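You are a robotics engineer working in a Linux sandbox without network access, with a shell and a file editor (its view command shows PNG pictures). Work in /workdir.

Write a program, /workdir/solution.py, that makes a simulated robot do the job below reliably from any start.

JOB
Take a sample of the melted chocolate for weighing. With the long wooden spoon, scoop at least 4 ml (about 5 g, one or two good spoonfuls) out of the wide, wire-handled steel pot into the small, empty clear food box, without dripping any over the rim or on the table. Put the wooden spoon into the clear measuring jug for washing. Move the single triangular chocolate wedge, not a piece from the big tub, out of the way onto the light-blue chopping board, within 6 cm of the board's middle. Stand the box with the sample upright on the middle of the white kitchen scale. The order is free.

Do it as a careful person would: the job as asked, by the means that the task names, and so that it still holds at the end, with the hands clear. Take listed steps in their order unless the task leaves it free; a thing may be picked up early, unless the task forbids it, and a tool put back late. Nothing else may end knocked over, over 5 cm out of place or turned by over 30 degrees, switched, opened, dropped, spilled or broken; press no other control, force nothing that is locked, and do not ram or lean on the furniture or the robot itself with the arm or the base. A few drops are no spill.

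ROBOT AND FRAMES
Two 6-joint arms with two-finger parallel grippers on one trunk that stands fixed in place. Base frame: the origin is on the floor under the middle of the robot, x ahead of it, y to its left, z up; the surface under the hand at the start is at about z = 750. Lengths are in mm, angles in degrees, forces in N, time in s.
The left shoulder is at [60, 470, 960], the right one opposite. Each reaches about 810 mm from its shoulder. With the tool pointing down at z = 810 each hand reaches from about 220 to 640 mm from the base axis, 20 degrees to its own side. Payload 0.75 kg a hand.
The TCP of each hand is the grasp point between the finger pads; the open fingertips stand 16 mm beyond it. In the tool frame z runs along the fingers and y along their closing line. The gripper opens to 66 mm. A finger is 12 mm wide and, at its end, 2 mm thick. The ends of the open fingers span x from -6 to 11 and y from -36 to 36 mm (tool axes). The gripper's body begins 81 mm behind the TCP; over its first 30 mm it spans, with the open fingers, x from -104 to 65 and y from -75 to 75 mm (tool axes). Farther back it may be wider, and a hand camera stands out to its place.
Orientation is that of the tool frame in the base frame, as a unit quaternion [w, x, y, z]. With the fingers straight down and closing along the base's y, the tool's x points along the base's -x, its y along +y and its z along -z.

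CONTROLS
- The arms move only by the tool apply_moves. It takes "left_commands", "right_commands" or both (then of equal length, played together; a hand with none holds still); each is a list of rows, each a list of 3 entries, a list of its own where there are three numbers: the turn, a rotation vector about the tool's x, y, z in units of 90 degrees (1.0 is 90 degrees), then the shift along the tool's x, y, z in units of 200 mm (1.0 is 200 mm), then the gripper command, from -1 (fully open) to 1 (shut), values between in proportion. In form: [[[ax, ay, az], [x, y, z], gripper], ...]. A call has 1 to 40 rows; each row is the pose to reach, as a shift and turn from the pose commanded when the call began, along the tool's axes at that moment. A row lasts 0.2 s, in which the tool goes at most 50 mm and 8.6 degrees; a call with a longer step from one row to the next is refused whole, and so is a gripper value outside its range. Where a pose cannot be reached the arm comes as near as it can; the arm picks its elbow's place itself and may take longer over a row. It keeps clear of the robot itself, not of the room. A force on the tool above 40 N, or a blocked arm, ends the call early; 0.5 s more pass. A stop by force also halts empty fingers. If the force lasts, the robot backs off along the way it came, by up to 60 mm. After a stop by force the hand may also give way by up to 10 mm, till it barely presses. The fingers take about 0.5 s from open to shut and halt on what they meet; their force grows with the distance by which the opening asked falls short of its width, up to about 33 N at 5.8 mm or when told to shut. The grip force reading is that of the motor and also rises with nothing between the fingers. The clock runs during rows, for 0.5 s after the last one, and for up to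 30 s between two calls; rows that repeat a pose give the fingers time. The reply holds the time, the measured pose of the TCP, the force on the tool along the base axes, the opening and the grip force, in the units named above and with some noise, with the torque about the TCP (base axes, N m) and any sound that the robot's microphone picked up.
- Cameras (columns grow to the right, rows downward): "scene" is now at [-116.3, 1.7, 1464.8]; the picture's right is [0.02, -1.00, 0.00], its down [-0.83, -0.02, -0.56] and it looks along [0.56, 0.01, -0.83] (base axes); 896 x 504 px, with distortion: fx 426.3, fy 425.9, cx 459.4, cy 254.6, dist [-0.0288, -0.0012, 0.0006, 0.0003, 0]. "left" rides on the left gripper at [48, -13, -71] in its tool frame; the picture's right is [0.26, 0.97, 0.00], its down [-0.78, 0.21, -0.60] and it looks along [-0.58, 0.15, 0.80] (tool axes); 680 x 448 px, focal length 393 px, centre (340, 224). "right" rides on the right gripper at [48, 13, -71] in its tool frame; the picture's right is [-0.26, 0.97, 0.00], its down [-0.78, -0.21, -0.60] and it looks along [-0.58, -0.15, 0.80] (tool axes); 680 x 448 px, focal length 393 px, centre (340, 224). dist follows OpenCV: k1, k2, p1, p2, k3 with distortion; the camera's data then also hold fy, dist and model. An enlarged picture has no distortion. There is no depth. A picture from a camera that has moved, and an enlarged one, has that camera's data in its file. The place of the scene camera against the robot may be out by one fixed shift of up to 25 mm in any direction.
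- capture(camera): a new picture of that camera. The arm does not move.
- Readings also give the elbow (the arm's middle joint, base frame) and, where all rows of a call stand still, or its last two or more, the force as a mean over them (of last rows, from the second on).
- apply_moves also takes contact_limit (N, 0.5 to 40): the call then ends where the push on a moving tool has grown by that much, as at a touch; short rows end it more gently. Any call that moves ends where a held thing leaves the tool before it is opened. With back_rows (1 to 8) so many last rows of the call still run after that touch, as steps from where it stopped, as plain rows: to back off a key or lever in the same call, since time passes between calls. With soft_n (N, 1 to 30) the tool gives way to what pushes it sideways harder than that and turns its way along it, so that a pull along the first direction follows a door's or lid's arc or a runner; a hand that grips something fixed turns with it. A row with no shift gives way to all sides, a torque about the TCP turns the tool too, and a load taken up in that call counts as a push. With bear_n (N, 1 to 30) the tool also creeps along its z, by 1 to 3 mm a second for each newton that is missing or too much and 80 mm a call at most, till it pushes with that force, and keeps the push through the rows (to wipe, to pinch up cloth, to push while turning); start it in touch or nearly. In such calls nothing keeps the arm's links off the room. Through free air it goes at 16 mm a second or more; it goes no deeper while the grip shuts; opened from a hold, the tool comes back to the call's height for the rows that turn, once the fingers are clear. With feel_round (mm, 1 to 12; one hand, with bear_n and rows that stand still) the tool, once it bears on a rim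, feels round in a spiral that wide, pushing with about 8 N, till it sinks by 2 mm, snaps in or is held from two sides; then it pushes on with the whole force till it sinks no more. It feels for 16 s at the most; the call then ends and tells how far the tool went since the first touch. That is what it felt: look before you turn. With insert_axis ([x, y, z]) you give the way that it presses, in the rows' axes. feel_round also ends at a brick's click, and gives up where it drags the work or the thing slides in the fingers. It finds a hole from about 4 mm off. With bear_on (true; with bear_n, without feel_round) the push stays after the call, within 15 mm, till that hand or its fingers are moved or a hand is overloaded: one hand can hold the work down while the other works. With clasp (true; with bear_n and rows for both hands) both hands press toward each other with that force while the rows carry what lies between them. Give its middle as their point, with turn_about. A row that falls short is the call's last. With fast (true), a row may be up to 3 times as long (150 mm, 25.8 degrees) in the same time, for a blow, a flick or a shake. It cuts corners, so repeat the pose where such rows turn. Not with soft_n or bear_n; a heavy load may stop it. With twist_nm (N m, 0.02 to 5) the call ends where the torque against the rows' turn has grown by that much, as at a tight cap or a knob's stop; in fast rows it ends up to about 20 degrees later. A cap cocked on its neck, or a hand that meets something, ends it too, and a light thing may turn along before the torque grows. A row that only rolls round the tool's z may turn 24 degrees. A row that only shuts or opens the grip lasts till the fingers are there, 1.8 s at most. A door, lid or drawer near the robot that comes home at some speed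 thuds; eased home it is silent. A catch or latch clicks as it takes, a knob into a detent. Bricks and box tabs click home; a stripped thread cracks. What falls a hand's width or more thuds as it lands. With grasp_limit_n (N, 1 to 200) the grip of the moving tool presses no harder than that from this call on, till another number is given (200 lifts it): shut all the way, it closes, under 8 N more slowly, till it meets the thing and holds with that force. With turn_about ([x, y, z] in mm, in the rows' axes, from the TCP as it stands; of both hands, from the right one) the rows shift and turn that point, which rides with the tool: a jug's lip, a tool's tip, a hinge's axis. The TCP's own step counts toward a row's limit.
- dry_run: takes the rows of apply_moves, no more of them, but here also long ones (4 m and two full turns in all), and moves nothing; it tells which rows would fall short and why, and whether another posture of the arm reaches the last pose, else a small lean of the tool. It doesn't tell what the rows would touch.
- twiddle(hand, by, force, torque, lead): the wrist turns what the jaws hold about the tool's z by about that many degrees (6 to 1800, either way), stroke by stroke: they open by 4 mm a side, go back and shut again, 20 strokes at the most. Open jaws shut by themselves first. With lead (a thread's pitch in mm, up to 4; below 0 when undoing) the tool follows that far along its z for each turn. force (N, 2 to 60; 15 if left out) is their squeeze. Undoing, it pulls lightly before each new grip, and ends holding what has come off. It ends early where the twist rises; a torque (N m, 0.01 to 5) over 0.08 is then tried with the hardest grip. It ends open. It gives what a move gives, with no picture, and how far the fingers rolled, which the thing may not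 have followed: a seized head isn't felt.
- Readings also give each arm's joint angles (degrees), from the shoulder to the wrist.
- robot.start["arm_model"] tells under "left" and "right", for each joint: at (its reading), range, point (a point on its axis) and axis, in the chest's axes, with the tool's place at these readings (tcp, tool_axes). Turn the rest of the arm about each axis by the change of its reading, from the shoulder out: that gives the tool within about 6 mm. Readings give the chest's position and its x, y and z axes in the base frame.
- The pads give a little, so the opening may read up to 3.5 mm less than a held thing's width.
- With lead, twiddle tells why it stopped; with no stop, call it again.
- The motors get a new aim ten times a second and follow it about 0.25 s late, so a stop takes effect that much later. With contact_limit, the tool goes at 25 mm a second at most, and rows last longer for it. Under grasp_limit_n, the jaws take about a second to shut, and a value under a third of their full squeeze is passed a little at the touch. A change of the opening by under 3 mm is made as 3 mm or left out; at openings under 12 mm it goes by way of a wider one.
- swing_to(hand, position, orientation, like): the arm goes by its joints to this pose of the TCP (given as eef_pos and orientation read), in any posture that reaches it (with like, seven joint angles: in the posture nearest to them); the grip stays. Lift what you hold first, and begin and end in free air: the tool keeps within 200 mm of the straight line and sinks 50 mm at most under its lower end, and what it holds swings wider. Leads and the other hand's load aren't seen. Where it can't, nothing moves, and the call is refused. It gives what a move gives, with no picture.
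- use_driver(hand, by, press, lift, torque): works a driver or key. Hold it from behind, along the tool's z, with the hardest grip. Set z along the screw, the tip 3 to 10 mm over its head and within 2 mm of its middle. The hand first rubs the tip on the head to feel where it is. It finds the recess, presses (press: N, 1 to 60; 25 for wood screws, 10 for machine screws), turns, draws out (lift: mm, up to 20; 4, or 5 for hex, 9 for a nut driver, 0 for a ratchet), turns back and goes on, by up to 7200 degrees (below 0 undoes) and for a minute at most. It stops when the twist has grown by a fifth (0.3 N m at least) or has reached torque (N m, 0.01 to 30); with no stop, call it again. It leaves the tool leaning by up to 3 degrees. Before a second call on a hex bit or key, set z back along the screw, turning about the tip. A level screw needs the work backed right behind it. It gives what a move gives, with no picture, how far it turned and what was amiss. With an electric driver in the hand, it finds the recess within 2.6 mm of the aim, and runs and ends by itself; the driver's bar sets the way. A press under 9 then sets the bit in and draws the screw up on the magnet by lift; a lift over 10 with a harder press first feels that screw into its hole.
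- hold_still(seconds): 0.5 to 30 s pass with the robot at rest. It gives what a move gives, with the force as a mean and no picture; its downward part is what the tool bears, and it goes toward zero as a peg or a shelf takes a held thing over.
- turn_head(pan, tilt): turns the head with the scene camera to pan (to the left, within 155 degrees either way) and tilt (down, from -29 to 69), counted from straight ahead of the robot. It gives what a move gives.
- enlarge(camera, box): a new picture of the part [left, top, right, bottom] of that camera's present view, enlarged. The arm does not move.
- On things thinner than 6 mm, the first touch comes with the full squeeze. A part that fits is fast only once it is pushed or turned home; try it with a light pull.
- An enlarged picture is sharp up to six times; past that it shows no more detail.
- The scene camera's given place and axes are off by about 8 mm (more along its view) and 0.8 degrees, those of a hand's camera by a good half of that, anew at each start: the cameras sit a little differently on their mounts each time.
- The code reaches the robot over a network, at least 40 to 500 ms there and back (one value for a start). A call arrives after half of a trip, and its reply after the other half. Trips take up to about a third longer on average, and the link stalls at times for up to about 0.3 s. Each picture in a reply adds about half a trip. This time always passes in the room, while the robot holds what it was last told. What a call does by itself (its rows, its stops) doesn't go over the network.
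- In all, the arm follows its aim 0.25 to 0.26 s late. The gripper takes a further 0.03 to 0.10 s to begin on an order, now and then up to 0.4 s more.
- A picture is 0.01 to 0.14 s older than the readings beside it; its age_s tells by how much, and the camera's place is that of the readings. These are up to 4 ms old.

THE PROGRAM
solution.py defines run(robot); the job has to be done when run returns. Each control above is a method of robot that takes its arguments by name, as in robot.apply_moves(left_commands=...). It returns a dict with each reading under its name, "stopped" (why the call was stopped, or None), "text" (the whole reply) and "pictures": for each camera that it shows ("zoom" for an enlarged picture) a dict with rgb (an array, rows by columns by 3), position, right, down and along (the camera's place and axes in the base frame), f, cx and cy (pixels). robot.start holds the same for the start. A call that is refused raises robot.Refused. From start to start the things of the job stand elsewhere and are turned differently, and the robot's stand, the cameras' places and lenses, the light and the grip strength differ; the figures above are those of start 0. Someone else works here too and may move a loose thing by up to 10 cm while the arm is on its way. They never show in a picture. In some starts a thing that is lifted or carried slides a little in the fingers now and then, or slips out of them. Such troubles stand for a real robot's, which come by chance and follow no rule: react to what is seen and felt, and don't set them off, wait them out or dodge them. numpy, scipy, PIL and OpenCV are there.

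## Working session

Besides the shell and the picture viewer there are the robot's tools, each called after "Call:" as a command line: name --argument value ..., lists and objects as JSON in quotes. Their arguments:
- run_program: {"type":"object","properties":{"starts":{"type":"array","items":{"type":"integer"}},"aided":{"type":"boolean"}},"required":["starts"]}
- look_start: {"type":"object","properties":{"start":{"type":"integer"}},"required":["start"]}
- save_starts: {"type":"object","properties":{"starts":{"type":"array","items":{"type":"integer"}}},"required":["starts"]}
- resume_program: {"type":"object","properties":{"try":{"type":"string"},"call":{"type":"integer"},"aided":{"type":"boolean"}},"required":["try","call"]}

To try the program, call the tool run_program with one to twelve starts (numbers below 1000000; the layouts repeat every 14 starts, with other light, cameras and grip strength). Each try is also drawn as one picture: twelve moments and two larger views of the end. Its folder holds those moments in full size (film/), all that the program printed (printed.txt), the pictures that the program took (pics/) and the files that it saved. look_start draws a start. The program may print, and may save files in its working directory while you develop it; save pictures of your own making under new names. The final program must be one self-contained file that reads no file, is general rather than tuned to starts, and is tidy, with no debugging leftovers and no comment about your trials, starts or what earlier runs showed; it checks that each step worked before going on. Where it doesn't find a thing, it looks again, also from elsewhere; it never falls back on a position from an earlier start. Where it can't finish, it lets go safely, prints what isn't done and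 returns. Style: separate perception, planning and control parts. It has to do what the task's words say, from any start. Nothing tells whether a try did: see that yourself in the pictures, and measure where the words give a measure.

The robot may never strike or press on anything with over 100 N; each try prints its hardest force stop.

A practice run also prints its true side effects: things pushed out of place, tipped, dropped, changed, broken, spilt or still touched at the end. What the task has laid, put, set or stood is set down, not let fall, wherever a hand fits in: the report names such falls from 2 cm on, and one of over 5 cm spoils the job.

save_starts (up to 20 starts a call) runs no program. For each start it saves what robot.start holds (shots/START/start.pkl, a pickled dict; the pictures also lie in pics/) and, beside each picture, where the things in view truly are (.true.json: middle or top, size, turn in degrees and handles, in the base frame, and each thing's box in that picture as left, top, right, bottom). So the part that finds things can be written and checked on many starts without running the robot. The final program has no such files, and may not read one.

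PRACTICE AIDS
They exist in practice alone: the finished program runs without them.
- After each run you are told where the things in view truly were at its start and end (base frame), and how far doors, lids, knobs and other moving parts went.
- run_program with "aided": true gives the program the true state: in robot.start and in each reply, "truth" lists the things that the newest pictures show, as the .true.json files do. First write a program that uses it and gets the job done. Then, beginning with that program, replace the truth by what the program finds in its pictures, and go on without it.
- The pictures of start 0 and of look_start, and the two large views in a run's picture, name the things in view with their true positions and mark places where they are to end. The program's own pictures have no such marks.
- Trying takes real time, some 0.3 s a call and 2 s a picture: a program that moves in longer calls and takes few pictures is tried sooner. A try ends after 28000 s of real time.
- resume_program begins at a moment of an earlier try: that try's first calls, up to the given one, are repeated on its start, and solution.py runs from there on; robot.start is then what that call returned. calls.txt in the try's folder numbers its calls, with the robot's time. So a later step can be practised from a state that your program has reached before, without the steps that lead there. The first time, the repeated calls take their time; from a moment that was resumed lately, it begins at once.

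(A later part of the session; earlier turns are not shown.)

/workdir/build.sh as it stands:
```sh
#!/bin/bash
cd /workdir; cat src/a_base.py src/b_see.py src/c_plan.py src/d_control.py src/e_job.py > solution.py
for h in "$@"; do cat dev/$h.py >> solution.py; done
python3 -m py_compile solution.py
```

```bash
cd /workdir; cat src/d_control.py
```

```text
# ----------------------------------------------------------------------------------------------
# Control: the arms and the cameras
# ----------------------------------------------------------------------------------------------

# How far the soft joints rest from their aim after turning up and after turning down.
JOINT_LAG = np.array([[-0.25, -0.05, -0.28, -0.37, -0.35, -0.22], [0.25, 1.75, 0.85, 0.28, 0.28, 0.27]])


class Belief:
    """Where a hand and what it holds truly are in the scene camera's frame.

    A Kalman filter over the joints' offsets, the shift of the arm, and the shift and turn of the held thing in the hand.
    """

    UNKNOWN = np.array([1.2, 0.8, 0.8, 2.5, 2.5, 3.0, 12, 12, 3, 0, 0, 0, 0, 0, 0])
    DRIFT = np.array([0.1, 0.1, 0.15, 0.5, 0.5, 0.5, 1, 1, 0.7, 0.5, 0.1, 0.3, 0.5, 0.6, 0.2])
    NEW_HOLD = np.array([0, 0, 0, 0.5, 0.5, 0.5, 4, 4, 2, 6, 1, 3, 3, 5, 1.5])
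    SLIP = np.array([0, 0, 0, 0, 0, 0, 0, 0, 0, 10, 0.5, 4, 6, 12, 1.5])

    def __init__(self, side):
        self.side = side
        self.state = np.zeros(15)
        self.cover = np.diag(self.UNKNOWN ** 2)
        self.first_hold = LEVEL

    def linkage(self, state=None):
        state = self.state if state is None else state
        return Linkage(self.side, state[:6], state[6:9])

    def in_hand(self, state=None):
        state = self.state if state is None else state
        return swivel(10.0 * UP, state[9:]) @ self.first_hold

    def loosen(self, spread):
        self.cover = self.cover + np.diag(spread ** 2)

    def take_hold(self, in_hand):
        self.first_hold = in_hand
        self.state[9:] = self.cover[9:] = self.cover[:, 9:] = 0
        self.loosen(self.NEW_HOLD)

    def observe(self, joints, miss, noise):
        """Takes in an observation; miss(tool, in_hand) tells by how much a belief misses it."""
        def missed(state):
            return np.atleast_1d(miss(self.linkage(state).tool(joints), self.in_hand(state)))

        self.loosen(self.DRIFT)
        state = self.state
        for k in range(3):
            base = missed(state)
            slope = np.stack([missed(state + step) - base for step in 0.01 * np.eye(15)], 1) / 0.01
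            doubt = np.linalg.inv(slope @ self.cover @ slope.T + np.diag(np.square(noise)))
            if k == 0 and base @ doubt @ base > 14 + 1.5 * len(base):
                self.loosen(self.SLIP)
                continue
            gain = self.cover @ slope.T @ doubt
            state = self.state - gain @ (base - slope @ (state - self.state))
        self.state, self.cover = state, self.cover - gain @ slope @ self.cover


class Arm:
    """Moves one hand to poses in the scene camera's frame, making up for the joints' lag."""

    def __init__(self, robot, side):
        self.robot, self.side = robot, side
        self.nominal, self.belief = Linkage(side), Belief(side)
        self.read(robot.start)
        self.aim = self.reading
        self.aim_known = True
        self.lag = JOINT_LAG.copy()
        self.opening = self.width
        self.held = None
        self.grasp = None

    def read(self, reply):
        w, x, y, z = reply[self.side + "_orientation"]
        self.reading = Pose(np.array(reply[self.side + "_eef_pos"], float), Rotation.from_quat([x, y, z, w]).as_matrix())
        self.joints = self.nominal.joints(self.reading)
        self.width = float(reply[self.side + "_gripper_width"])

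    @property
    def linkage(self):
        return self.belief.linkage()

    @property
    def tool(self):
        return self.linkage.tool(self.joints)

    @property
    def in_hand(self):
        return self.belief.in_hand()

    @property
    def load(self):
        """The balls of the held thing in the tool's frame."""
        return carried(LOAD_BALLS[self.held], self.in_hand) if self.held else None

    def observe(self, miss, noise):
        self.belief.observe(self.joints, miss, noise)

    def balls(self):
        """The balls of the arm and the hand where they are now."""
        return np.vstack([self.linkage.balls(self.joints), carried(finger_balls(self.width), self.tool)])

    def send(self, aims, **options):
        grip = 1 - 2 * self.opening / FULLY_OPEN
        steps = [self.aim.inverse() @ aim for aim in aims]
        rows = [[(to_rotvec(step.axes) / 90).tolist(), (step.at / 200).tolist(), float(grip)] for step in steps]
        reply = self.robot.apply_moves(**{self.side + "_commands": rows}, **options)
        self.read(reply)
        self.aim = aims[-1]
        if reply["stopped"] or "out of reach" in reply["text"]:
            self.forget_aim()
            raise Trouble(f"the {self.side} arm was stopped: {reply['stopped'] or 'out of reach'}")
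        return reply

    def forget_aim(self):
        self.aim = self.nominal.tool(self.joints - self.lag.mean(0))
        self.aim_known = False

    def follow(self, tools):
        """Goes through the tool poses, a row for each."""
        wanted = self.linkage.joints(stack(tools))
        for first in range(0, len(wanted), 30):
            self.follow_joints(wanted[first:first + 30])
        if self.tool.gap(tools[-1])[0] > 30:
            self.forget_aim()
            raise Trouble(f"the {self.side} arm did not get to its place")

    def follow_joints(self, wanted):
        lag = self.joints - self.nominal.joints(self.aim)
        before, way, aims = self.joints, np.zeros(6), [self.aim]
        for joints in wanted:
            step = joints - before
            lag = lag + np.clip(np.abs(step) / 0.15, 0, 1) * (np.where(step > 0, *self.lag) - lag)
            way = np.where(np.abs(step) > 0.15, np.sign(step), way)
            before = joints
            aims += through([aims[-1], self.nominal.tool(joints - lag)], 48.0, 8.3)
        for first in range(1, len(aims), 40):
            self.send(aims[first:first + 40])
        missed = np.clip(self.joints - before, -1.5, 1.5)
        self.lag += missed * (0.3 * (way != 0) + 0.3 * np.array([way > 0, way < 0]))

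    def reach(self, tool, step=20.0, within=2.5):
        """Goes straight to the pose and corrects what is left."""
        for _ in range(3):
            self.follow(through([self.tool, tool], step))
            if self.tool.gap(tool)[0] < within:
                break

    def renew_aim(self):
        """Gives the arm a known aim again; only in free air."""
        if not self.aim_known:
            x, y, z, w = Rotation.from_matrix(self.aim.axes).as_quat()
            self.read(self.robot.swing_to(hand=self.side, position=self.aim.at.tolist(), orientation=[w, x, y, z],
                                          like=np.insert(self.joints, 2, 0.0).tolist()))
            self.aim_known = True

    def travel(self, tool, things):
        self.follow(free_way(self.linkage, self.tool, tool, things, self.width, self.load))
        self.renew_aim()

    def wait(self, seconds):
        self.send([self.aim] * min(40, max(1, int(seconds / 0.2))))

    def set_opening(self, opening):
        if abs(opening - self.opening) > 1 or opening == 0:
            self.opening = opening
            self.wait(0.8)

    def touch_down(self, farthest):
        """Creeps along the fingers until they, or what they hold, bear lightly on something."""
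        start = self.reading
        for _ in range(2 + int(farthest / 5)):
            before = self.reading
            self.send([self.aim] * 6, bear_n=3)
            self.forget_aim()
            if (self.reading.at - before.at) @ before.axes[:, 2] < 1.5:
                return
            if start.gap(self.reading)[0] > farthest:
                break
        raise Trouble(f"the {self.side} hand found nothing to bear on")

    def ease_off(self):
        """Rises until the fingertips have just left what they bore on."""
        start = self.reading.at[2]
        for rise in (6.0,) + (1.6,) * 10:
            self.send([self.aim.moved(UP * rise)])
            if self.reading.at[2] > start + 0.6:
                break
        self.forget_aim()

    def holds(self):
        return self.held is not None and self.grasp.widths[0] <= self.width <= self.grasp.widths[1]

    def check_hold(self):
        if not self.holds():
            thing, self.held = self.held, None
            raise Trouble(f"the {thing.name} is not in the {self.side} hand")


def corners(centre, reach, height):
    """The corners of a block that stands on the table."""
    return np.array([(centre[0] + x * reach[0], centre[1] + y * reach[1], TABLE + z)
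                     for x in (-1, 1) for y in (-1, 1) for z in (0, height)])


class Eyes:
    """Finds things with the scene camera, and a hand's true place with the hand's camera."""

    TABLE_PARTS = (((450, 200), (260, 220)), ((430, -200), (260, 240)))

    def __init__(self, robot, arms):
        self.robot, self.arms = robot, arms
        self.fix = LEVEL
        self.whole = None
        self.side_fix = LEVEL
        self.side = None

    def face_table(self, pan=0.0, tilt=55.0):
        self.robot.turn_head(pan=pan, tilt=tilt)
        self.whole = View(self.robot.capture(camera="scene")["pictures"]["scene"], self.fix)

    def enlarged(self, camera, whole, points):
        """An enlarged picture that shows all the points, given a whole view of that camera."""
        pixels = whole.project(np.asarray(points, float))
        limit = np.array(whole.rgb.shape[1::-1]) - 1
        low = np.clip(pixels.min(0), 0, limit - 60)
        high = np.clip(pixels.max(0), low + 60, limit)
        return self.robot.enlarge(camera=camera, box=[int(value) for value in (*low, *high)])["pictures"]["zoom"]

    def close_up(self, points):
        view = View(self.enlarged("scene", self.whole, points), self.fix)
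        for arm in self.arms:
            view.hide(arm.balls(), 4.0)
        return view

    def area(self, centre, reach, height):
        return self.close_up(corners(centre, reach, height))

    def sweep(self, things):
        """Looks over the whole table. Returns the best sighting of each thing."""
        views = [(self.area(centre, np.add(reach, 30), 90), centre, reach) for centre, reach in self.TABLE_PARTS]
        return {thing: max((search(view, thing, centre, reach) for view, centre, reach in views),
                           key=lambda sighting: sighting.score) for thing in things}

    def level_camera(self):
        """Takes the error out of the scene camera's height, by how large the scale looks."""
        for centre, reach in self.TABLE_PARTS:
            sighting = search(self.area(centre, np.add(reach, 30), 90), SCALE, centre, reach, slack=12.0)
            if sighting.score >= SCALE.least_score:
                lift = UP * (TABLE - sighting.pose.at[2])
                self.fix = self.fix.moved(lift)
                self.whole.camera = self.whole.camera.moved(lift)
                return

    def near(self, thing, centre, reach, floors=(TABLE,)):
        """The best sighting of a thing within the reach around the centre."""
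        height = max(solid[-1] for solid in thing.solids)
        view = self.area(centre, [reach + 0.7 * thing.radius] * 2, height)
        return max((search(view, thing, centre[:2], (reach, reach), floor) for floor in floors),
                   key=lambda sighting: sighting.score)

    def around(self, things, reach):
        """An enlarged scene picture of the things (a pose for each shape) and of what is within the reach."""
        return self.close_up(np.vstack([corners(pose.at, [reach + 0.6 * thing.radius] * 2, 80)
                                        for thing, pose in things.items()]))

    def from_hand(self, arm):
        view = View(self.robot.capture(camera=arm.side)["pictures"][arm.side], arm.tool @ arm.reading.inverse())
        view.hide(carried(finger_balls(arm.width), arm.tool), 1.0)
        return view

    def set_up_side(self, things, nearest):
        """Finds out where the left hand's camera looks from, by the things and most exactly by one of them."""
        arm = self.arms[0]
        self.side = self.from_hand(arm)
        error, score = camera_error(self.side, arm.tool.at, all_edges(things), (14, 14, 6, 3, 3, 3), 14.0)
        self.side.camera = error @ self.side.camera
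        self.side_fix = error @ arm.tool @ arm.reading.inverse()
        pieces = placed(nearest.edges, things[nearest])
        view = self.from_side(pieces.reshape(-1, 3))
        error, close_score = camera_error(view, things[nearest].at, pieces, (2, 2, 2, 0.2, 0.2, 0.2), 14.0)
        self.side_fix = error @ self.side_fix
        return score, close_score

    def from_side(self, points):
        view = View(self.enlarged("left", self.side, points), self.side_fix)
        view.hide(carried(finger_balls(self.arms[0].width), self.side_fix @ self.arms[0].reading), 0.0)
        view.hide(self.arms[1].balls(), 0.0)
        return view
```

```bash
cd /workdir; cat src/e_job.py; cat dev/hook.py
```

```text
# ----------------------------------------------------------------------------------------------
# The job
# ----------------------------------------------------------------------------------------------

PAN_MIDDLE = 18.0
SIDE_POST = np.array([215.0, 275.0, 965.0])
VESSELS = (POT, BOX, JUG)


class Job:
    def __init__(self, robot):
        self.robot = robot
        self.left, self.right = Arm(robot, "left"), Arm(robot, "right")
        self.eyes = Eyes(robot, (self.left, self.right))
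        self.things = {}
        self.taken_from = {}
        self.sample = 0.0
        self.spoon_in_jug = None
        self.watching = False

    # -- looking ---------------------------------------------------------------------------------

    def park(self, arm):
        """Takes a hand out of the scene camera's sight."""
        place = Pose(arm.linkage.shoulder + [240, -10 * arm.linkage.sign, 120], FINGERS_DOWN)
        if arm.tool.gap(place)[0] > 40:
            arm.travel(place, self.things)
        self.watching = self.watching and arm is self.right

    def survey(self):
        for arm in (self.left, self.right):
            if not arm.held:
                self.park(arm)
        if not self.things:
            self.eyes.face_table()
            self.eyes.level_camera()
        standing_free = {SCALE, BOARD, BOX, POT, JUG, SPOON} - {self.left.held, self.right.held}
        for thing, sighting in self.eyes.sweep(standing_free).items():
            if sighting.score >= thing.least_score:
                self.things[thing] = sighting.pose

    def floors(self, thing):
        """Where a thing may stand: (middle, reach, height) of each place."""
        places = [(self.things[thing].at, 115.0, TABLE)] if thing in self.things and thing is not WEDGE else []
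        if thing in (WEDGE, BOX) and SCALE in self.things:
            places.append((self.things[SCALE].at, 100.0, TABLE + SCALE_TOP))
        if thing is WEDGE and BOARD in self.things:
            places.append((self.things[BOARD].at, 110.0, TABLE + BOARD_TOP))
        return sorted(places, key=lambda place: thing in self.things and abs(place[2] - self.things[thing].at[2]))

    def find(self, thing):
        for centre, reach, floor in self.floors(thing):
            sighting = self.eyes.near(thing, centre, reach, (floor,))
            if sighting.score >= thing.least_score:
                self.things[thing] = sighting.pose
                return sighting.pose
        raise Trouble(f"the {thing.name} is not to be seen")

    def check_still(self, things, view=None, within=5.0):
        """Makes sure that none of the things has been moved, as far as they show."""
        things = {thing: self.things[thing] for thing in things if thing in self.things}
        view = view or self.eyes.around(things, 90.0)
        for arm in (self.left, self.right):
            if arm.held:
                view.hide(carried(arm.load, arm.tool), 8.0)
        for thing, old in things.items():
            new = track(view, thing, old, 115.0, within)
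            if new is not old and (new is not None or within < 10):
                self.things[thing] = new or old
                raise Trouble(f"the {thing.name} has been moved")

    def align(self, arm, thing, grasp, spread, blur):
        """Finds the hand's true place against the thing, with the hand's camera."""
        view = self.eyes.from_hand(arm)
        pose = self.things[thing]
        error, _ = camera_error(view, arm.tool.at, all_edges(self.things), (*spread, 3, 3, 3), blur)
        view.camera = error @ view.camera
        rest, score = camera_error(view, pose.at, placed(thing.edges, pose), (2, 2, 1, 0.2, 0.2, 1), 8.0)
        view.camera, error = rest @ view.camera, rest @ error
        if score < 0.55 * thing.least_score:
            raise Trouble(f"the {thing.name} is not under the hand")
        spot = Pose((pose @ grasp.tool).at, pose.axes)
        from_tool = (error @ arm.tool).inverse() @ spot
        arm.observe(lambda tool, _: spot.miss(tool @ from_tool), (1.2, 1.2, 6, 1.2, 1.2, 1.2))
        return view, score

    # -- handling --------------------------------------------------------------------------------

    def approach(self, arm, thing, grasp):
        """Brings the open hand just short of its grip, in stages, looking at each."""
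        tool = self.things[thing] @ grasp.tool
        near = [other for other, pose in self.things.items()
                if other is thing or other in VESSELS and np.linalg.norm(pose.at - tool.at) < 280]
        distances = (165, 85) if thing is SPOON else (95,)
        arm.set_opening(FULLY_OPEN)
        arm.travel(backed(tool, distances[0]).moved(20 * tool.axes[:, 0]), self.things)
        self.watching = self.watching and arm is self.right
        for distance in distances:
            first = distance == distances[0]
            if not first:
                arm.set_opening(grasp.opening)
                arm.reach(backed(tool, distance), 12.0, 8.0)
            self.check_still(near)
            view, _ = self.align(arm, thing, grasp, (14, 14, 4) if first else (6, 6, 3), 14.0)
            if thing is SPOON:
                self.check_still([JUG], view, 20.0)
        arm.reach(backed(tool, 48), 10.0, 5.0)
        self.align(arm, thing, grasp, (5, 5, 3), 10.0)
        arm.set_opening(grasp.opening)

    def take(self, arm, thing, grasp):
        self.approach(arm, thing, grasp)
        pose = self.things[thing]
        tool = pose @ grasp.tool
        arm.reach(backed(tool, 30), 8.0, 2.5)
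        if grasp.grounded:
            arm.reach(backed(tool, 7 + abs(tool.axes[2, 1]) * grasp.opening / 2), 6.0, 5.0)
            arm.set_opening(24)
            arm.touch_down(25)
            arm.observe(lambda hand, _: hand.at[2] - tool.at[2] - 1.5, [1.0])
            arm.ease_off()
        else:
            arm.reach(tool, 6.0, 4.0)
        arm.set_opening(0)
        arm.held, arm.grasp = thing, grasp
        arm.belief.take_hold(grasp.tool.moved(UP * (arm.tool.at[2] - tool.at[2])).inverse())
        arm.check_hold()
        self.taken_from[thing] = self.things.pop(thing)

    def set_down(self, arm, target):
        thing, tool = arm.held, target @ arm.in_hand.inverse()
        arm.reach(tool.moved(UP * 12), 8.0, 3.0)
        arm.check_hold()
        arm.reach(tool.moved(-UP), 4.0, 8.0)
        arm.set_opening(arm.grasp.opening)
        arm.held = None
        self.things[thing] = target
        arm.reach(backed(arm.tool, 70), 12.0, 10.0)

    def put(self, arm, target, support=None):
        """Carries the held thing, just high enough, to its place on the support."""
        tool = target @ arm.in_hand.inverse()
        height = max(arm.tool.at[2], tool.at[2]) + 22
        arm.reach(arm.tool.moved(UP * (height - arm.tool.at[2])), 8.0, 8.0)
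        arm.check_hold()
        arm.travel(tool.moved(UP * (height - tool.at[2])), without(self.things, support, SCALE))
        arm.check_hold()
        if support:
            self.check_still([support])
        self.set_down(arm, target)

    # -- the wedge and the box -------------------------------------------------------------------

    def wedge_is_placed(self):
        wedge, board = self.find(WEDGE), self.things[BOARD]
        return wedge.at[2] == TABLE + BOARD_TOP and np.linalg.norm((wedge.at - board.at)[:2]) < 40

    def move_wedge(self):
        arm = self.left

        def place(in_hand):
            board = self.things[BOARD].at
            spot = board + 12 * unit((arm.linkage.shoulder - board) * [1, 1, 0])
            places = [standing(*spot[:2], yaw, TABLE + BOARD_TOP) for yaw in range(0, 360, 15)]
            tools = [pose @ in_hand.inverse() for pose in places]
            costs = [strain(arm.linkage, [tool, backed(tool, 70)], others, FULLY_OPEN)
                     + abs(wrap(pose.yaw - start.yaw)) / 45 for pose, tool in zip(places, tools)]
            return min(costs), places[int(np.argmin(costs))]

        start = self.things.get(WEDGE) or self.taken_from[WEDGE]
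        others = without(self.things, WEDGE, SCALE, BOARD)
        if not arm.held:
            self.take(arm, WEDGE, easiest(wedge_grasps(), lambda grasp: place(grasp.tool.inverse())[0]
                                          + grasp_strain(arm.linkage, grasp, start, others), "take the wedge"))
        self.put(arm, place(arm.in_hand)[1], BOARD)

    def pan_middle(self):
        return self.things[SCALE].point(PAN_MIDDLE, 0, SCALE_TOP)

    def box_is_placed(self):
        self.find(SCALE)
        return np.linalg.norm(self.find(BOX).at - self.pan_middle()) < 16

    def weigh_box(self):
        arm = self.left
        start, yaw = self.things.get(BOX) or self.taken_from[BOX], self.things[SCALE].yaw
        place = Pose(self.pan_middle(), turn(2, yaw + 180 * round(wrap(start.yaw - yaw) / 180)))
        others = without(self.things, BOX, SCALE)
        if not arm.held:
            self.take(arm, BOX, easiest(box_grasps(), lambda grasp: sum(
                grasp_strain(arm.linkage, grasp, pose, others) for pose in (start, place)), "take the box"))
        self.put(arm, place, SCALE)

    # -- the spoon -------------------------------------------------------------------------------

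    def spoon(self):
        return self.right.tool @ self.right.in_hand

    def guide(self, poses, step):
        """Leads the held spoon through the poses."""
        arm = self.right
        way = sum((level_way(first, last, step) for first, last in zip([self.spoon()] + poses, poses)), [])
        arm.follow([pose @ arm.in_hand.inverse() for pose in way])
        arm.check_hold()

    def watch_from_side(self):
        """Posts the left hand where its camera sees the pot and the box from the side."""
        if self.watching:
            return
        arm = self.left
        target = (self.things[POT].at + self.things[BOX].at) / 2 + 105 * UP
        options = [camera_aimed("left", SIDE_POST, target, roll) for roll in range(-180, 180, 15)]
        arm.set_opening(FULLY_OPEN)
        arm.travel(easiest(options, lambda tool: strain(arm.linkage, [tool], self.things, FULLY_OPEN) + tool.axes[2, 2],
                           "watch from the side"), self.things)
        self.eyes.set_up_side(without(self.things, WEDGE), POT)
        self.watching = True

    def look_at_spoon(self, *vessels):
        """Finds the held spoon from above and from the side, and makes sure that the vessels are in place."""
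        arm, spoon = self.right, self.spoon()
        ends = spoon.place([[SPOON_TIP, 0, 0], [-SPOON_TIP, 0, 0]])
        points = np.vstack([ends + margin for margin in np.vstack([np.eye(3), -np.eye(3)]) * 40])
        around = [corners(self.things[vessel].at, [vessel.solids[0][1] / 2 + 25] * 2, 60) for vessel in vessels]
        views = [self.eyes.close_up(np.vstack([points, *around])), self.eyes.from_side(points)]
        for spread in ((6, 6, 6, 4, 4, 3), (14, 12, 12, 8, 18, 5)):
            sightings = [held_spoon(view, spoon, arm.tool.at, spread) for view in views]
            if all(seen.score > 0.8 or seen.seen < 0.4 for seen in sightings):
                break
        gauges = sum((spoon_gauges(view, seen.pose) for view, seen in zip(views, sightings) if seen.score > 0.7), [])
        if not gauges:
            raise Trouble("the spoon is not to be seen in the hand")
        arm.observe(lambda tool, in_hand: [gauge(tool @ in_hand) for gauge, _ in gauges], [noise for _, noise in gauges])
        self.check_still(vessels, views[0])
        return spoon, sightings, views, gauges

    def take_spoon(self):
        arm = self.right
        for _ in range(3):
            spoon, others = self.find(SPOON), without(self.things, SPOON)
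            costs = {grasp: grasp_strain(arm.linkage, grasp, spoon, others) for grasp in scooping_grasps()}
            fit = [grasp for grasp in sorted(costs, key=costs.get)[:8] if costs[grasp] < 30]
            if fit:
                break
            grasp, place = spoon_shift(arm.linkage, spoon, others)
            self.take(arm, SPOON, grasp)
            arm.reach(arm.tool.moved(UP * 10), 4.0, 8.0)
            self.set_down(arm, place)
            self.park(arm)
        self.take(arm, SPOON, easiest(fit, lambda grasp: costs[grasp] + min(
            scoop_options(arm.linkage, grasp.tool.inverse(), others).values()), "take the spoon"))
        arm.reach(arm.tool.moved(UP * 150), 12.0, 8.0)
        arm.renew_aim()
        arm.check_hold()

    def scoop(self):
        arm, pot = self.right, self.things[POT]
        costs = scoop_options(arm.linkage, arm.in_hand, self.things)
        yaw = easiest(costs, costs.get, "the pot")
        above = tip_way(pot, yaw, [ABOVE_POT])[0]
        self.guide([above.moved(UP * max(0.0, self.spoon().at[2] - above.at[2] - 20))], 18.0)
        self.look_at_spoon(POT, JUG)
        self.guide(tip_way(pot, yaw, DIP[:2]), 12.0)
        self.look_at_spoon(POT)
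        self.guide(tip_way(pot, yaw, DIP[1:]), 7.0)
        if self.spoon().point(SPOON_TIP, 0, SPOON_AXIS)[2] > TABLE + DIP[-1][1] + 2.5:
            self.guide(tip_way(pot, yaw, DIP[-1:]), 7.0)
        self.deepest = self.spoon()
        self.guide(tip_way(pot, yaw, SCOOP), 5.0)
        self.look_at_spoon(POT)
        self.guide(tip_way(pot, yaw, SCOOP[-1:]), 5.0)
        arm.wait(4.0)
        self.guide(tip_way(pot, yaw, [OVER_POT]), 6.0)
        self.look_at_spoon(POT, BOX)

    def pour(self):
        arm, box = self.right, self.things[BOX]
        bearing = arm.linkage.bearing(box.at)
        yaw, side = easiest([(bearing + turned, side) for turned in range(-40, 41, 10) for side in (-1, 1)],
                            lambda way: spoon_strain(arm.linkage, arm.in_hand, pour_way(box, *way), self.things, BOX)
                            + abs(way[0] - bearing) / 10, "the box")
        way = pour_way(box, yaw, side)
        self.guide(way[:1], 12.0)
        self.look_at_spoon(BOX)
        self.guide(way, 8.0)
        arm.wait(5.0)
        self.look_at_spoon(BOX)
        self.guide(way[-2::-1], 8.0)
        self.look_at_spoon(BOX)

    def take_sample(self):
        if not self.right.held:
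            self.find(POT)
            self.find(BOX)
        self.watch_from_side()
        if not self.right.held:
            self.take_spoon()
        self.scoop()
        self.pour()
        self.sample += 5

    def spoon_to_jug(self):
        arm = self.right
        self.watch_from_side()
        if not arm.held:
            self.take_spoon()
        self.check_still([JUG])
        jug, start = self.things[JUG], self.spoon()

        def way(yaw):
            into = tip_way(jug, yaw, INTO_JUG)
            high = start.moved(UP * (into[0].at[2] - start.at[2]))
            return [high] + level_way(high, into[0], 40.0) + into

        poses = way(easiest(np.arange(-180, 180, 10.0), lambda yaw: abs(wrap(yaw - start.yaw)) / 100
                            + spoon_strain(arm.linkage, arm.in_hand, way(yaw), self.things, JUG), "the jug"))
        self.guide(poses[:-4], 18.0)
        self.look_at_spoon(JUG)
        self.guide(poses[-4:-2], 12.0)
        self.look_at_spoon(JUG)
        self.guide(poses[-3:], 9.0)
        self.spoon_in_jug = self.spoon()
        arm.set_opening(36)
        arm.held = None
        arm.reach(backed(arm.tool, 60), 10.0, 10.0)
        arm.reach(arm.tool.moved(UP * 60), 15.0, 10.0)

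    # -- the whole -------------------------------------------------------------------------------

    def recover(self):
        """Gets the hands clear after a trouble and looks where things are now."""
        for arm in (self.left, self.right):
            if arm.tool.at[2] < 900 and not (arm is self.left and self.watching):
                if not arm.held:
                    arm.set_opening(max(arm.opening, 44))
                if arm.held in (None, SPOON):
                    arm.reach(arm.tool.moved(UP * 70), 10.0, 15.0)
                    arm.renew_aim()
        self.survey()

    def achieve(self, is_done, act, arm):
        for _ in range(5):
            try:
                if not arm.held and is_done():
                    return True
                act()
                if not arm.held:
                    self.park(arm)
                elif is_done():
                    return True
            except (Trouble, self.robot.Refused) as trouble:
                print(trouble)
                self.recover()
        return False


def run(robot):
    job = Job(robot)
    job.survey()
    job.achieve(job.wedge_is_placed, job.move_wedge, job.left)
    job.achieve(lambda: job.sample > 4, job.take_sample, job.right)
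    job.achieve(lambda: job.spoon_in_jug is not None, job.spoon_to_jug, job.right)
    job.park(job.left)
    job.achieve(job.box_is_placed, job.weigh_box, job.left)

# ==== development hook ====
import sys, pickle as _pk, time as _tm, traceback as _tb
np.set_printoptions(precision=1, suppress=True, linewidth=220)
class _Log:
    def __init__(s, robot): s._r = robot; s.start = robot.start; s.Refused = robot.Refused; s.truth = {}; s.t = 0; s.n = 0; s.pics = []; s._note(robot.start)
    def _note(s, r):
        for t in r.get('truth', []) or []: s.truth[t['name'] + ('' if 'centre' in t else '_top')] = t
        if 'time_s' in r: s.t = r['time_s']
        s.pics = (s.pics + list((r.get('pictures') or {}).values()))[-2:]
        for l in r.get('text', '').split('\n'):
            if 'sound' in l or 'heard' in l or 'short' in l: _say('   >>', l[:200], log=s)
    def __getattr__(s, k):
        f = getattr(s._r, k)
        def g(**kw):
            r = f(**kw); s.n += 1; s._note(r); _REC.append((k, kw, _slim(r)))
            sd = 'left' if 'left_commands' in kw or kw.get('hand') == 'left' else 'right'
            if 'time_s' in r: open('log.txt', 'a').write(f"{s.n} {s.t} {k} {sd} rows {len(kw.get(sd + '_commands', []))} {({a: b for a, b in kw.items() if 'commands' not in a and a not in ('position', 'orientation', 'like', 'hand')})} p {r[sd + '_eef_pos']} F {r[sd + '_force']} w {r[sd + '_gripper_width']} {r[sd + '_finger_force']} {r['stopped'] or ''} | {' '.join(l for l in r['text'].splitlines() if not l.startswith(('left', 'right', 'chest', 'head', 'time', 'truth')))[:260]}\n")
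            return r
        return g
_L = None; _REC = []
def _slim(r): return dict(r, pictures={c: {a: b for a, b in p.items() if a != 'rgb'} for c, p in (r.get('pictures') or {}).items()})
def _wrap(cls, name, after):
    f = getattr(cls, name)
    def g(s, *a, **k):
        r = f(s, *a, **k); after(s, r, *a, **k); return r
    setattr(cls, name, g)
def _say(*a, log=None): l = log or _L; print(f'[{l.n} {l.t:.0f}s]', *a, file=open('say.txt', 'a'))
def _tr(name): t = _L.truth.get(name, {}); return t.get('centre'), t.get('yaw'), t.get('tilt')
_wrap(Job, 'align', lambda s, r, arm, thing, *a: _say('align', arm.side, thing.name, f'{r[1]:.2f}', 'tool-read', arm.tool.at - arm.reading.at, to_rotvec(arm.tool.axes @ arm.reading.axes.T), 'state', arm.belief.state[:9]))
_wrap(Job, 'find', lambda s, r, th, *a, **k: _say('find', th.name, r.at, round(r.yaw), _tr(th.name)))
_wrap(Eyes, 'set_up_side', lambda s, r, *a, **k: _say('side', np.round(r, 2).tolist()))
_wrap(Arm, 'touch_down', lambda s, r, *a: _say('touch', s.side, s.reading.at, 'tool', s.tool.at))
_wrap(Job, 'take', lambda s, r, arm, th, *a, **k: _say('took', th.name, 'w', arm.width, 'q', arm.joints, 'tool in thing', arm.in_hand.inverse().at, 'z', arm.in_hand.inverse().axes[:, 2].round(2).tolist(), _tr(th.name)))
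def _true_pot():
    t = _L.truth['melting pot']; return t['centre'] + turn(2, t['yaw']) @ [0, 37, 0]
def _look(s, r, vessel, *a, **k):
    exp, sightings, views, gauges = r[:4]; scores = [x.score for x in sightings]; now = s.spoon(); tip = lambda p: p.point(SPOON_TIP, 0, 6); rel = attitude(now.yaw).T @ (tip(now) - s.things[vessel].at)
    extra = ''
    if 'wooden spoon' in _L.truth:
        t = _L.truth['wooden spoon']; off = (s.things[POT].at - _true_pot()) * [1, 1, 0]
        extra = f"centre err {now.point(0, 0, 8) - off - t['centre']} true tilt {t['tilt']}"
    _say('look', vessel.name[-3:], np.round(scores, 2).tolist(), 'surprise', tip(now) - tip(exp), 'left', np.array([g(now) for g, _ in gauges]), 'tip', rel, f'pitch {now.pitch:.1f} tilt {np.degrees(np.arccos(now.axes[2, 2])):.0f}', extra, 'w', s.right.width, 'q', s.right.joints.round(), 'st', s.right.belief.state)
_wrap(Job, 'look_at_spoon', _look)
_wrap(Job, 'scoop', lambda s, r: _say('deepest', attitude(s.deepest.yaw).T @ (s.deepest.point(SPOON_TIP, 0, 6) - s.things[POT].at), round(s.deepest.pitch, 1)))
_wrap(Job, 'set_down', lambda s, r, arm, t: _say('set down', t.at))
_rec = Job.recover
def _recover(s): _say('TROUBLE', repr(sys.exc_info()[1]), [f.name for f in _tb.extract_tb(sys.exc_info()[2]) if f.name != 'g'], {k: _tr(k) for k in ('wooden spoon', 'chocolate wedge', 'food box', 'measuring jug')}); _rec(s)
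Job.recover = _recover
_run = run
def run(robot):
    global _L
    _L = _Log(robot); t0 = _tm.time()
    try: _run(_L)
    except Exception: _tb.print_exc()
    _L.enlarge(camera='scene', box=[230, 190, 430, 310])
    _pk.dump((_slim(robot.start), _REC), open('calls.pkl', 'wb'))
    _say('end', f'{_tm.time() - t0:.0f}s real')
```

```bash
cd /workdir; ./build.sh hook
```

```text
(no output)
```

Call:
run_program --starts '[15]' --aided true

```text
start 15: the program ran to its end; ended at 216 s after 124 calls; force stops 0; side effects: none; picture: runs/019_start15/film.png
truly, at the start (base frame, mm): wooden spoon middle [420.0, -180.0, 758.0], turned 0.0 degrees; melting pot middle [529.0, -50.0, 784.0], turned 90.0 degrees; food box middle [461.0, 125.0, 780.0], turned -174.0 degrees; measuring jug middle [475.0, -280.0, 822.0], turned 0.0 degrees; chocolate wedge middle [431.0, 293.0, 779.0], turned -90.0 degrees; chopping board top [657.0, 213.0, 758.0], turned -93.0 degrees; kitchen scale pan top [428.0, 300.0, 768.0], turned -90.0 degrees; kitchen scale tare button middle [324.0, 245.0, 769.0], slid to -0.0 (shut 0.0, open 2.0); kitchen scale middle [410.0, 300.0, 759.0], turned -90.0 degrees
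truly, at the end (base frame, mm): wooden spoon middle [475.0, -315.0, 879.0], turned 111.0 degrees; melting pot middle [529.0, -50.0, 784.0], turned 90.0 degrees; food box middle [429.0, 304.0, 798.0], turned 179.0 degrees; measuring jug middle [475.0, -280.0, 822.0], turned 0.0 degrees; chocolate wedge middle [646.0, 214.0, 769.0], turned -141.0 degrees; chopping board top [656.0, 213.0, 758.0], turned -93.0 degrees; kitchen scale pan top [428.0, 300.0, 768.0], turned -90.0 degrees; kitchen scale middle [410.0, 300.0, 759.0], turned -90.0 degrees; kitchen scale tare button middle [324.0, 245.0, 769.0], slid to -0.0 (shut 0.0, open 2.0)
truly, parts that move: kitchen scale tare button slides from 0 (shut) to 2 (open) mm: -0 at the start, -0 to -0 on the way, -0 at the end; gas knob turns from 0 (shut) to 170 (open) degrees: 0 at the start, 0 to 0 on the way, 0 at the end; cartridge lever slides from 0 (shut) to 34 (open) mm: 34 at the start, 34 to 34 on the way, 34 at the end; cartridge cover turns from 0 (shut) to 100 (open) degrees: -0 at the start, -0 to -0 on the way, -0 at the end; dial turns from 0 (shut) to 355 (open) degrees: 0 at the start, 0 to 0 on the way, 0 at the end
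```

```bash
cd /workdir; cat runs/019_start15/printed.txt; cat runs/019_start15/say.txt | cut -c1-330; ls runs/019_start15/pics | tail -5
```

```text
[8 10s] find chocolate wedge [443.4 311.2 768. ] 1 ([431.0, 293.0, 779.0], -90.0, 0)
[11 23s] align left chocolate wedge 1.14 tool-read [ 8.7 13.7 -0.3] [-0.2  0.6  0.9] state [-0.8 -0.1  0.   0.8  0.2 -0.5  7.9  9.5  0.3]
[14 26s] align left chocolate wedge 1.12 tool-read [10.  15.   0.4] [-0.3  0.7  1.1] state [-0.9 -0.1 -0.1  1.1  0.2 -0.7  9.3 10.5  0.3]
[17 31s] took chocolate wedge w 51.1 q [ 39.7  28.2 112.4 -41.8  45.2 118.3] tool in thing [-12.1  -1.6  21.5] z [0.32, 0.34, -0.88] ([436.0, 291.0, 780.0], -95.0, 0)
[24 42s] set down [663.  233.5 758. ]
[26 47s] find chocolate wedge [667.2 235.8 758. ] -51 ([646.0, 214.0, 769.0], -141.0, 0)
[27 47s] find melting pot [505.4 -35.6 750. ] 1 ([529.0, -50.0, 784.0], 90.0, 0)
[28 47s] find food box [478.2 136.9 750. ] 6 ([461.0, 125.0, 780.0], -174.0, 0)
[31 54s] side [0.68, 0.88]
[32 54s] find wooden spoon [ 437.4 -164.1  750. ] 0 ([420.0, -180.0, 758.0], 0.0, 0)
[35 61s] align right wooden spoon 1.30 tool-read [10.9 14.9 -4.2] [2.5 1.1 0. ] state [-0.3  0.3 -0.1  2.  -2.2 -0.5 12.   6.9 -0.6]
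[39 67s] align right wooden spoon 1.25 tool-read [11.9 15.7 -4.8] [ 2.5  1.2 -0.4] state [-0.3  0.3 -0.1  2.3 -2.  -0.7 13.9  8.6 -0.6]
[41 70s] align right wooden spoon 1.16 tool-read [12.3 15.7 -5.1] [ 2.3  1.1 -0.4] state [-0.3  0.3 -0.1  2.3 -2.  -0.7 14.2  9.  -0.8]
[46 79s] touch right [ 361.6 -178.1  770.9] tool [ 373.9 -162.9  765.8]
[56 88s] took wooden spoon w 10.4 q [ 53.8  31.9 106.  -29.4  47.3  72. ] tool in thing [-62.9   1.6  19.6] z [0.28, -0.17, -0.95] ([420.0, -185.0, 758.0], 0.0, 12)
[61 96s] look pot [1.2, 1.2] surprise [ 3.   1.8 -3. ] left [-0.1 -0.1  0.  -2.2 -1.2  0.2  0.5  0.4 -2.5 -2.6] tip [ 34.7  -1.6 126.1] pitch -0.2 tilt 2 centre err [ 1.1  0.7 -0.3] true tilt 10 w 10.4 q [ 44.  10. 112. -11.  41.  -5.] st [-0.2  0.2 -0.   2.  -1.9 -0.7 14.7 11.6 -1.4 -1.2  0.1  1.4  2.9  0.2 -0.1]
[64 101s] look pot [1.16, 0.97] surprise [-3.1 -3.8  0.3] left [-0.3 -0.2  0.1 -0.1 -0.9  0.3  1.   1.  -1.3 -1.9] tip [22.9 -3.3 64.3] pitch 36.4 tilt 36 centre err [ 1.7  0.4 -2.4] true tilt 38 w 10.8 q [ 46.  38.  55. -12. 107. -13.] st [-0.2  0.4 -0.7  1.9 -1.2 -0.9 11.8  8.9 -1.9 -0.8  0.1  3.6  3.8 -0.1 -0.3]
[68 109s] look pot [1.16, 0.99] surprise [2.2 2.4 5.1] left [-0.3 -0.8  0.1 -1.9 -1.5  0.2  1.   0.8 -2.8 -3.1] tip [42.2  2.2 66. ] pitch 3.2 tilt 3 centre err [ 3.4  0.  -0.7] true tilt 10 w 10.8 q [ 42.  19. 109.  -6.  41. -10.] st [-0.4  0.3 -0.9  2.1 -1.7 -1.2 10.2  9.5 -2.1 -0.9  0.2  4.   5.  -0.4 -0.4]
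[73 117s] look pot [1.11, 0.86] surprise [  6.5  -1.8 -10.3] left [-1.4 -2.3 -1.8 -0.6 -3.   1.3  2.2  1.9 -0.6  4.4] tip [43.3 -5.3 79.1] pitch -0.7 tilt 2 centre err [ 7.8 -0.  -7.9] true tilt 8 w 10.8 q [ 41.  16. 113.  -2.  35. -15.] st [-0.4  0.4 -0.9  1.9 -2.  -1.1 12.2  8.6 -2.7  0.1 -0.  10.4  3.4  0.8  0.8]
[73 117s] deepest [28.7 -1.2  2.9] 36.6
[76 121s] look box [1.23, 0.61] surprise [2.6 0.  2.4] left [-0.1 -0.4 -1.   1.6 -2.9] tip [ 32.4  -1.7 105.8] pitch -2.8 tilt 3 centre err [ 8.8 -0.2 -7.5] true tilt 11 w 10.8 q [ 59.  30.  87. -12.  48.   7.] st [-0.8  0.2 -0.9  1.3 -1.6 -1.6 11.2 10.6 -3.1 -1.6 -0.1 10.6  4.2  0.   0.5]
[81 136s] look box [1.16, 1.2] surprise [-7.1  1.1 -1.4] left [ 0.4  0.2  0.4  0.7  0.6 -0.3  0.3 -0.4 -2.7 -0.1] tip [23.8  6.1 80.1] pitch 22.2 tilt 81 centre err [ 6.1 -1.7 -6.1] true tilt 89 w 10.8 q [ 80.  54.  63. -78.  96.   7.] st [-0.2  0.4 -1.1  1.6 -1.2 -1.3 13.   6.7 -4.2 -2.1 -0.2  9.   4.5 -0.7  0.3]
[84 143s] look box [1.19, 0.65] surprise [0.4 0.5 1. ] left [ 0.  -0.1 -0.8  0.  -2.4] tip [31.  -0.1 91.7] pitch -1.6 tilt 2 centre err [ 6.9 -1.  -5.4] true tilt 9 w 10.8 q [ 59.  32.  85. -10.  49.   7.] st [-0.2  0.4 -1.2  1.3 -1.2 -1.6 13.5  5.9 -4.7 -2.6 -0.1  8.4  5.1 -0.6  0.1]
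[89 155s] look jug [1.2, 0.91] surprise [-17.1   8.4  11.3] left [-0.7 -0.3  5.2  1.3 -1.9  0.8  0.4 -5.8  6.3 -0.9] tip [ 50.8  11.6 192.1] pitch -2.5 tilt 3 centre err [-1.1  6.1  2.6] true tilt 8 w 10.8 q [  -3.   24.   80.   16.   81. -118.] st [ -0.2   0.2  -1.2   1.6  -0.4  -2.1  13.2   5.9  -5.  -15.6  -0.2   5.9   5.6  -
[92 161s] look jug [1.28, 1.16] surprise [0.2 0.8 9.8] left [-1.2  1.1 -0.8 -2.2 -1.6  0.9 -0.1  3.4 -4.9  0. ] tip [  8.   -0.3 174.4] pitch 65.5 tilt 66 centre err [-5.2  3.2 -0.7] true tilt 66 w 10.8 q [ 37.  18.  66. -53. 104. -83.] st [-0.2 -0.4 -1.4  1.5  1.1 -1.7 11.3 10.6 -6.8 -8.9 -0.4  4.4  7.4 -1.  -1.3]
[99 182s] find kitchen scale [425.5 311.1 750. ] 1 ([410.0, 300.0, 759.0], -90.0, 0)
[100 182s] find food box [478.1 136.9 750. ] 6 ([461.0, 125.0, 780.0], -174.0, 0)
[103 188s] align left food box 0.90 tool-read [12.9 14.   3.3] [-1.1  0.8  0.7] state [-1.  -0.2 -0.1  1.4  0.3 -0.8 10.5 10.8  0.9]
[105 190s] align left food box 0.80 tool-read [15.1 15.1  3.5] [-1.1  0.7  0.8] state [-1.1 -0.2 -0.1  1.5  0.2 -0.9 11.8 11.3  0.8]
[111 199s] took food box w 5.8 q [38.  41.6 78.8 -1.1 59.3 44. ] tool in thing [-0.  42.  46.3] z [0.0, 0.0, -1.0] ([461.0, 127.0, 780.0], -174.0, 0)
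[120 212s] set down [443.5 311.4 768. ]
[122 215s] find kitchen scale [425.4 311.1 750. ] 1 ([410.0, 300.0, 759.0], -90.0, 0)
[123 215s] find food box [444.2 315.9 768. ] 0 ([429.0, 304.0, 798.0], 179.0, 0)
[124 215s] end 523s real
149_zoom.png
150_zoom.json
150_zoom.png
151_zoom.json
151_zoom.png
```

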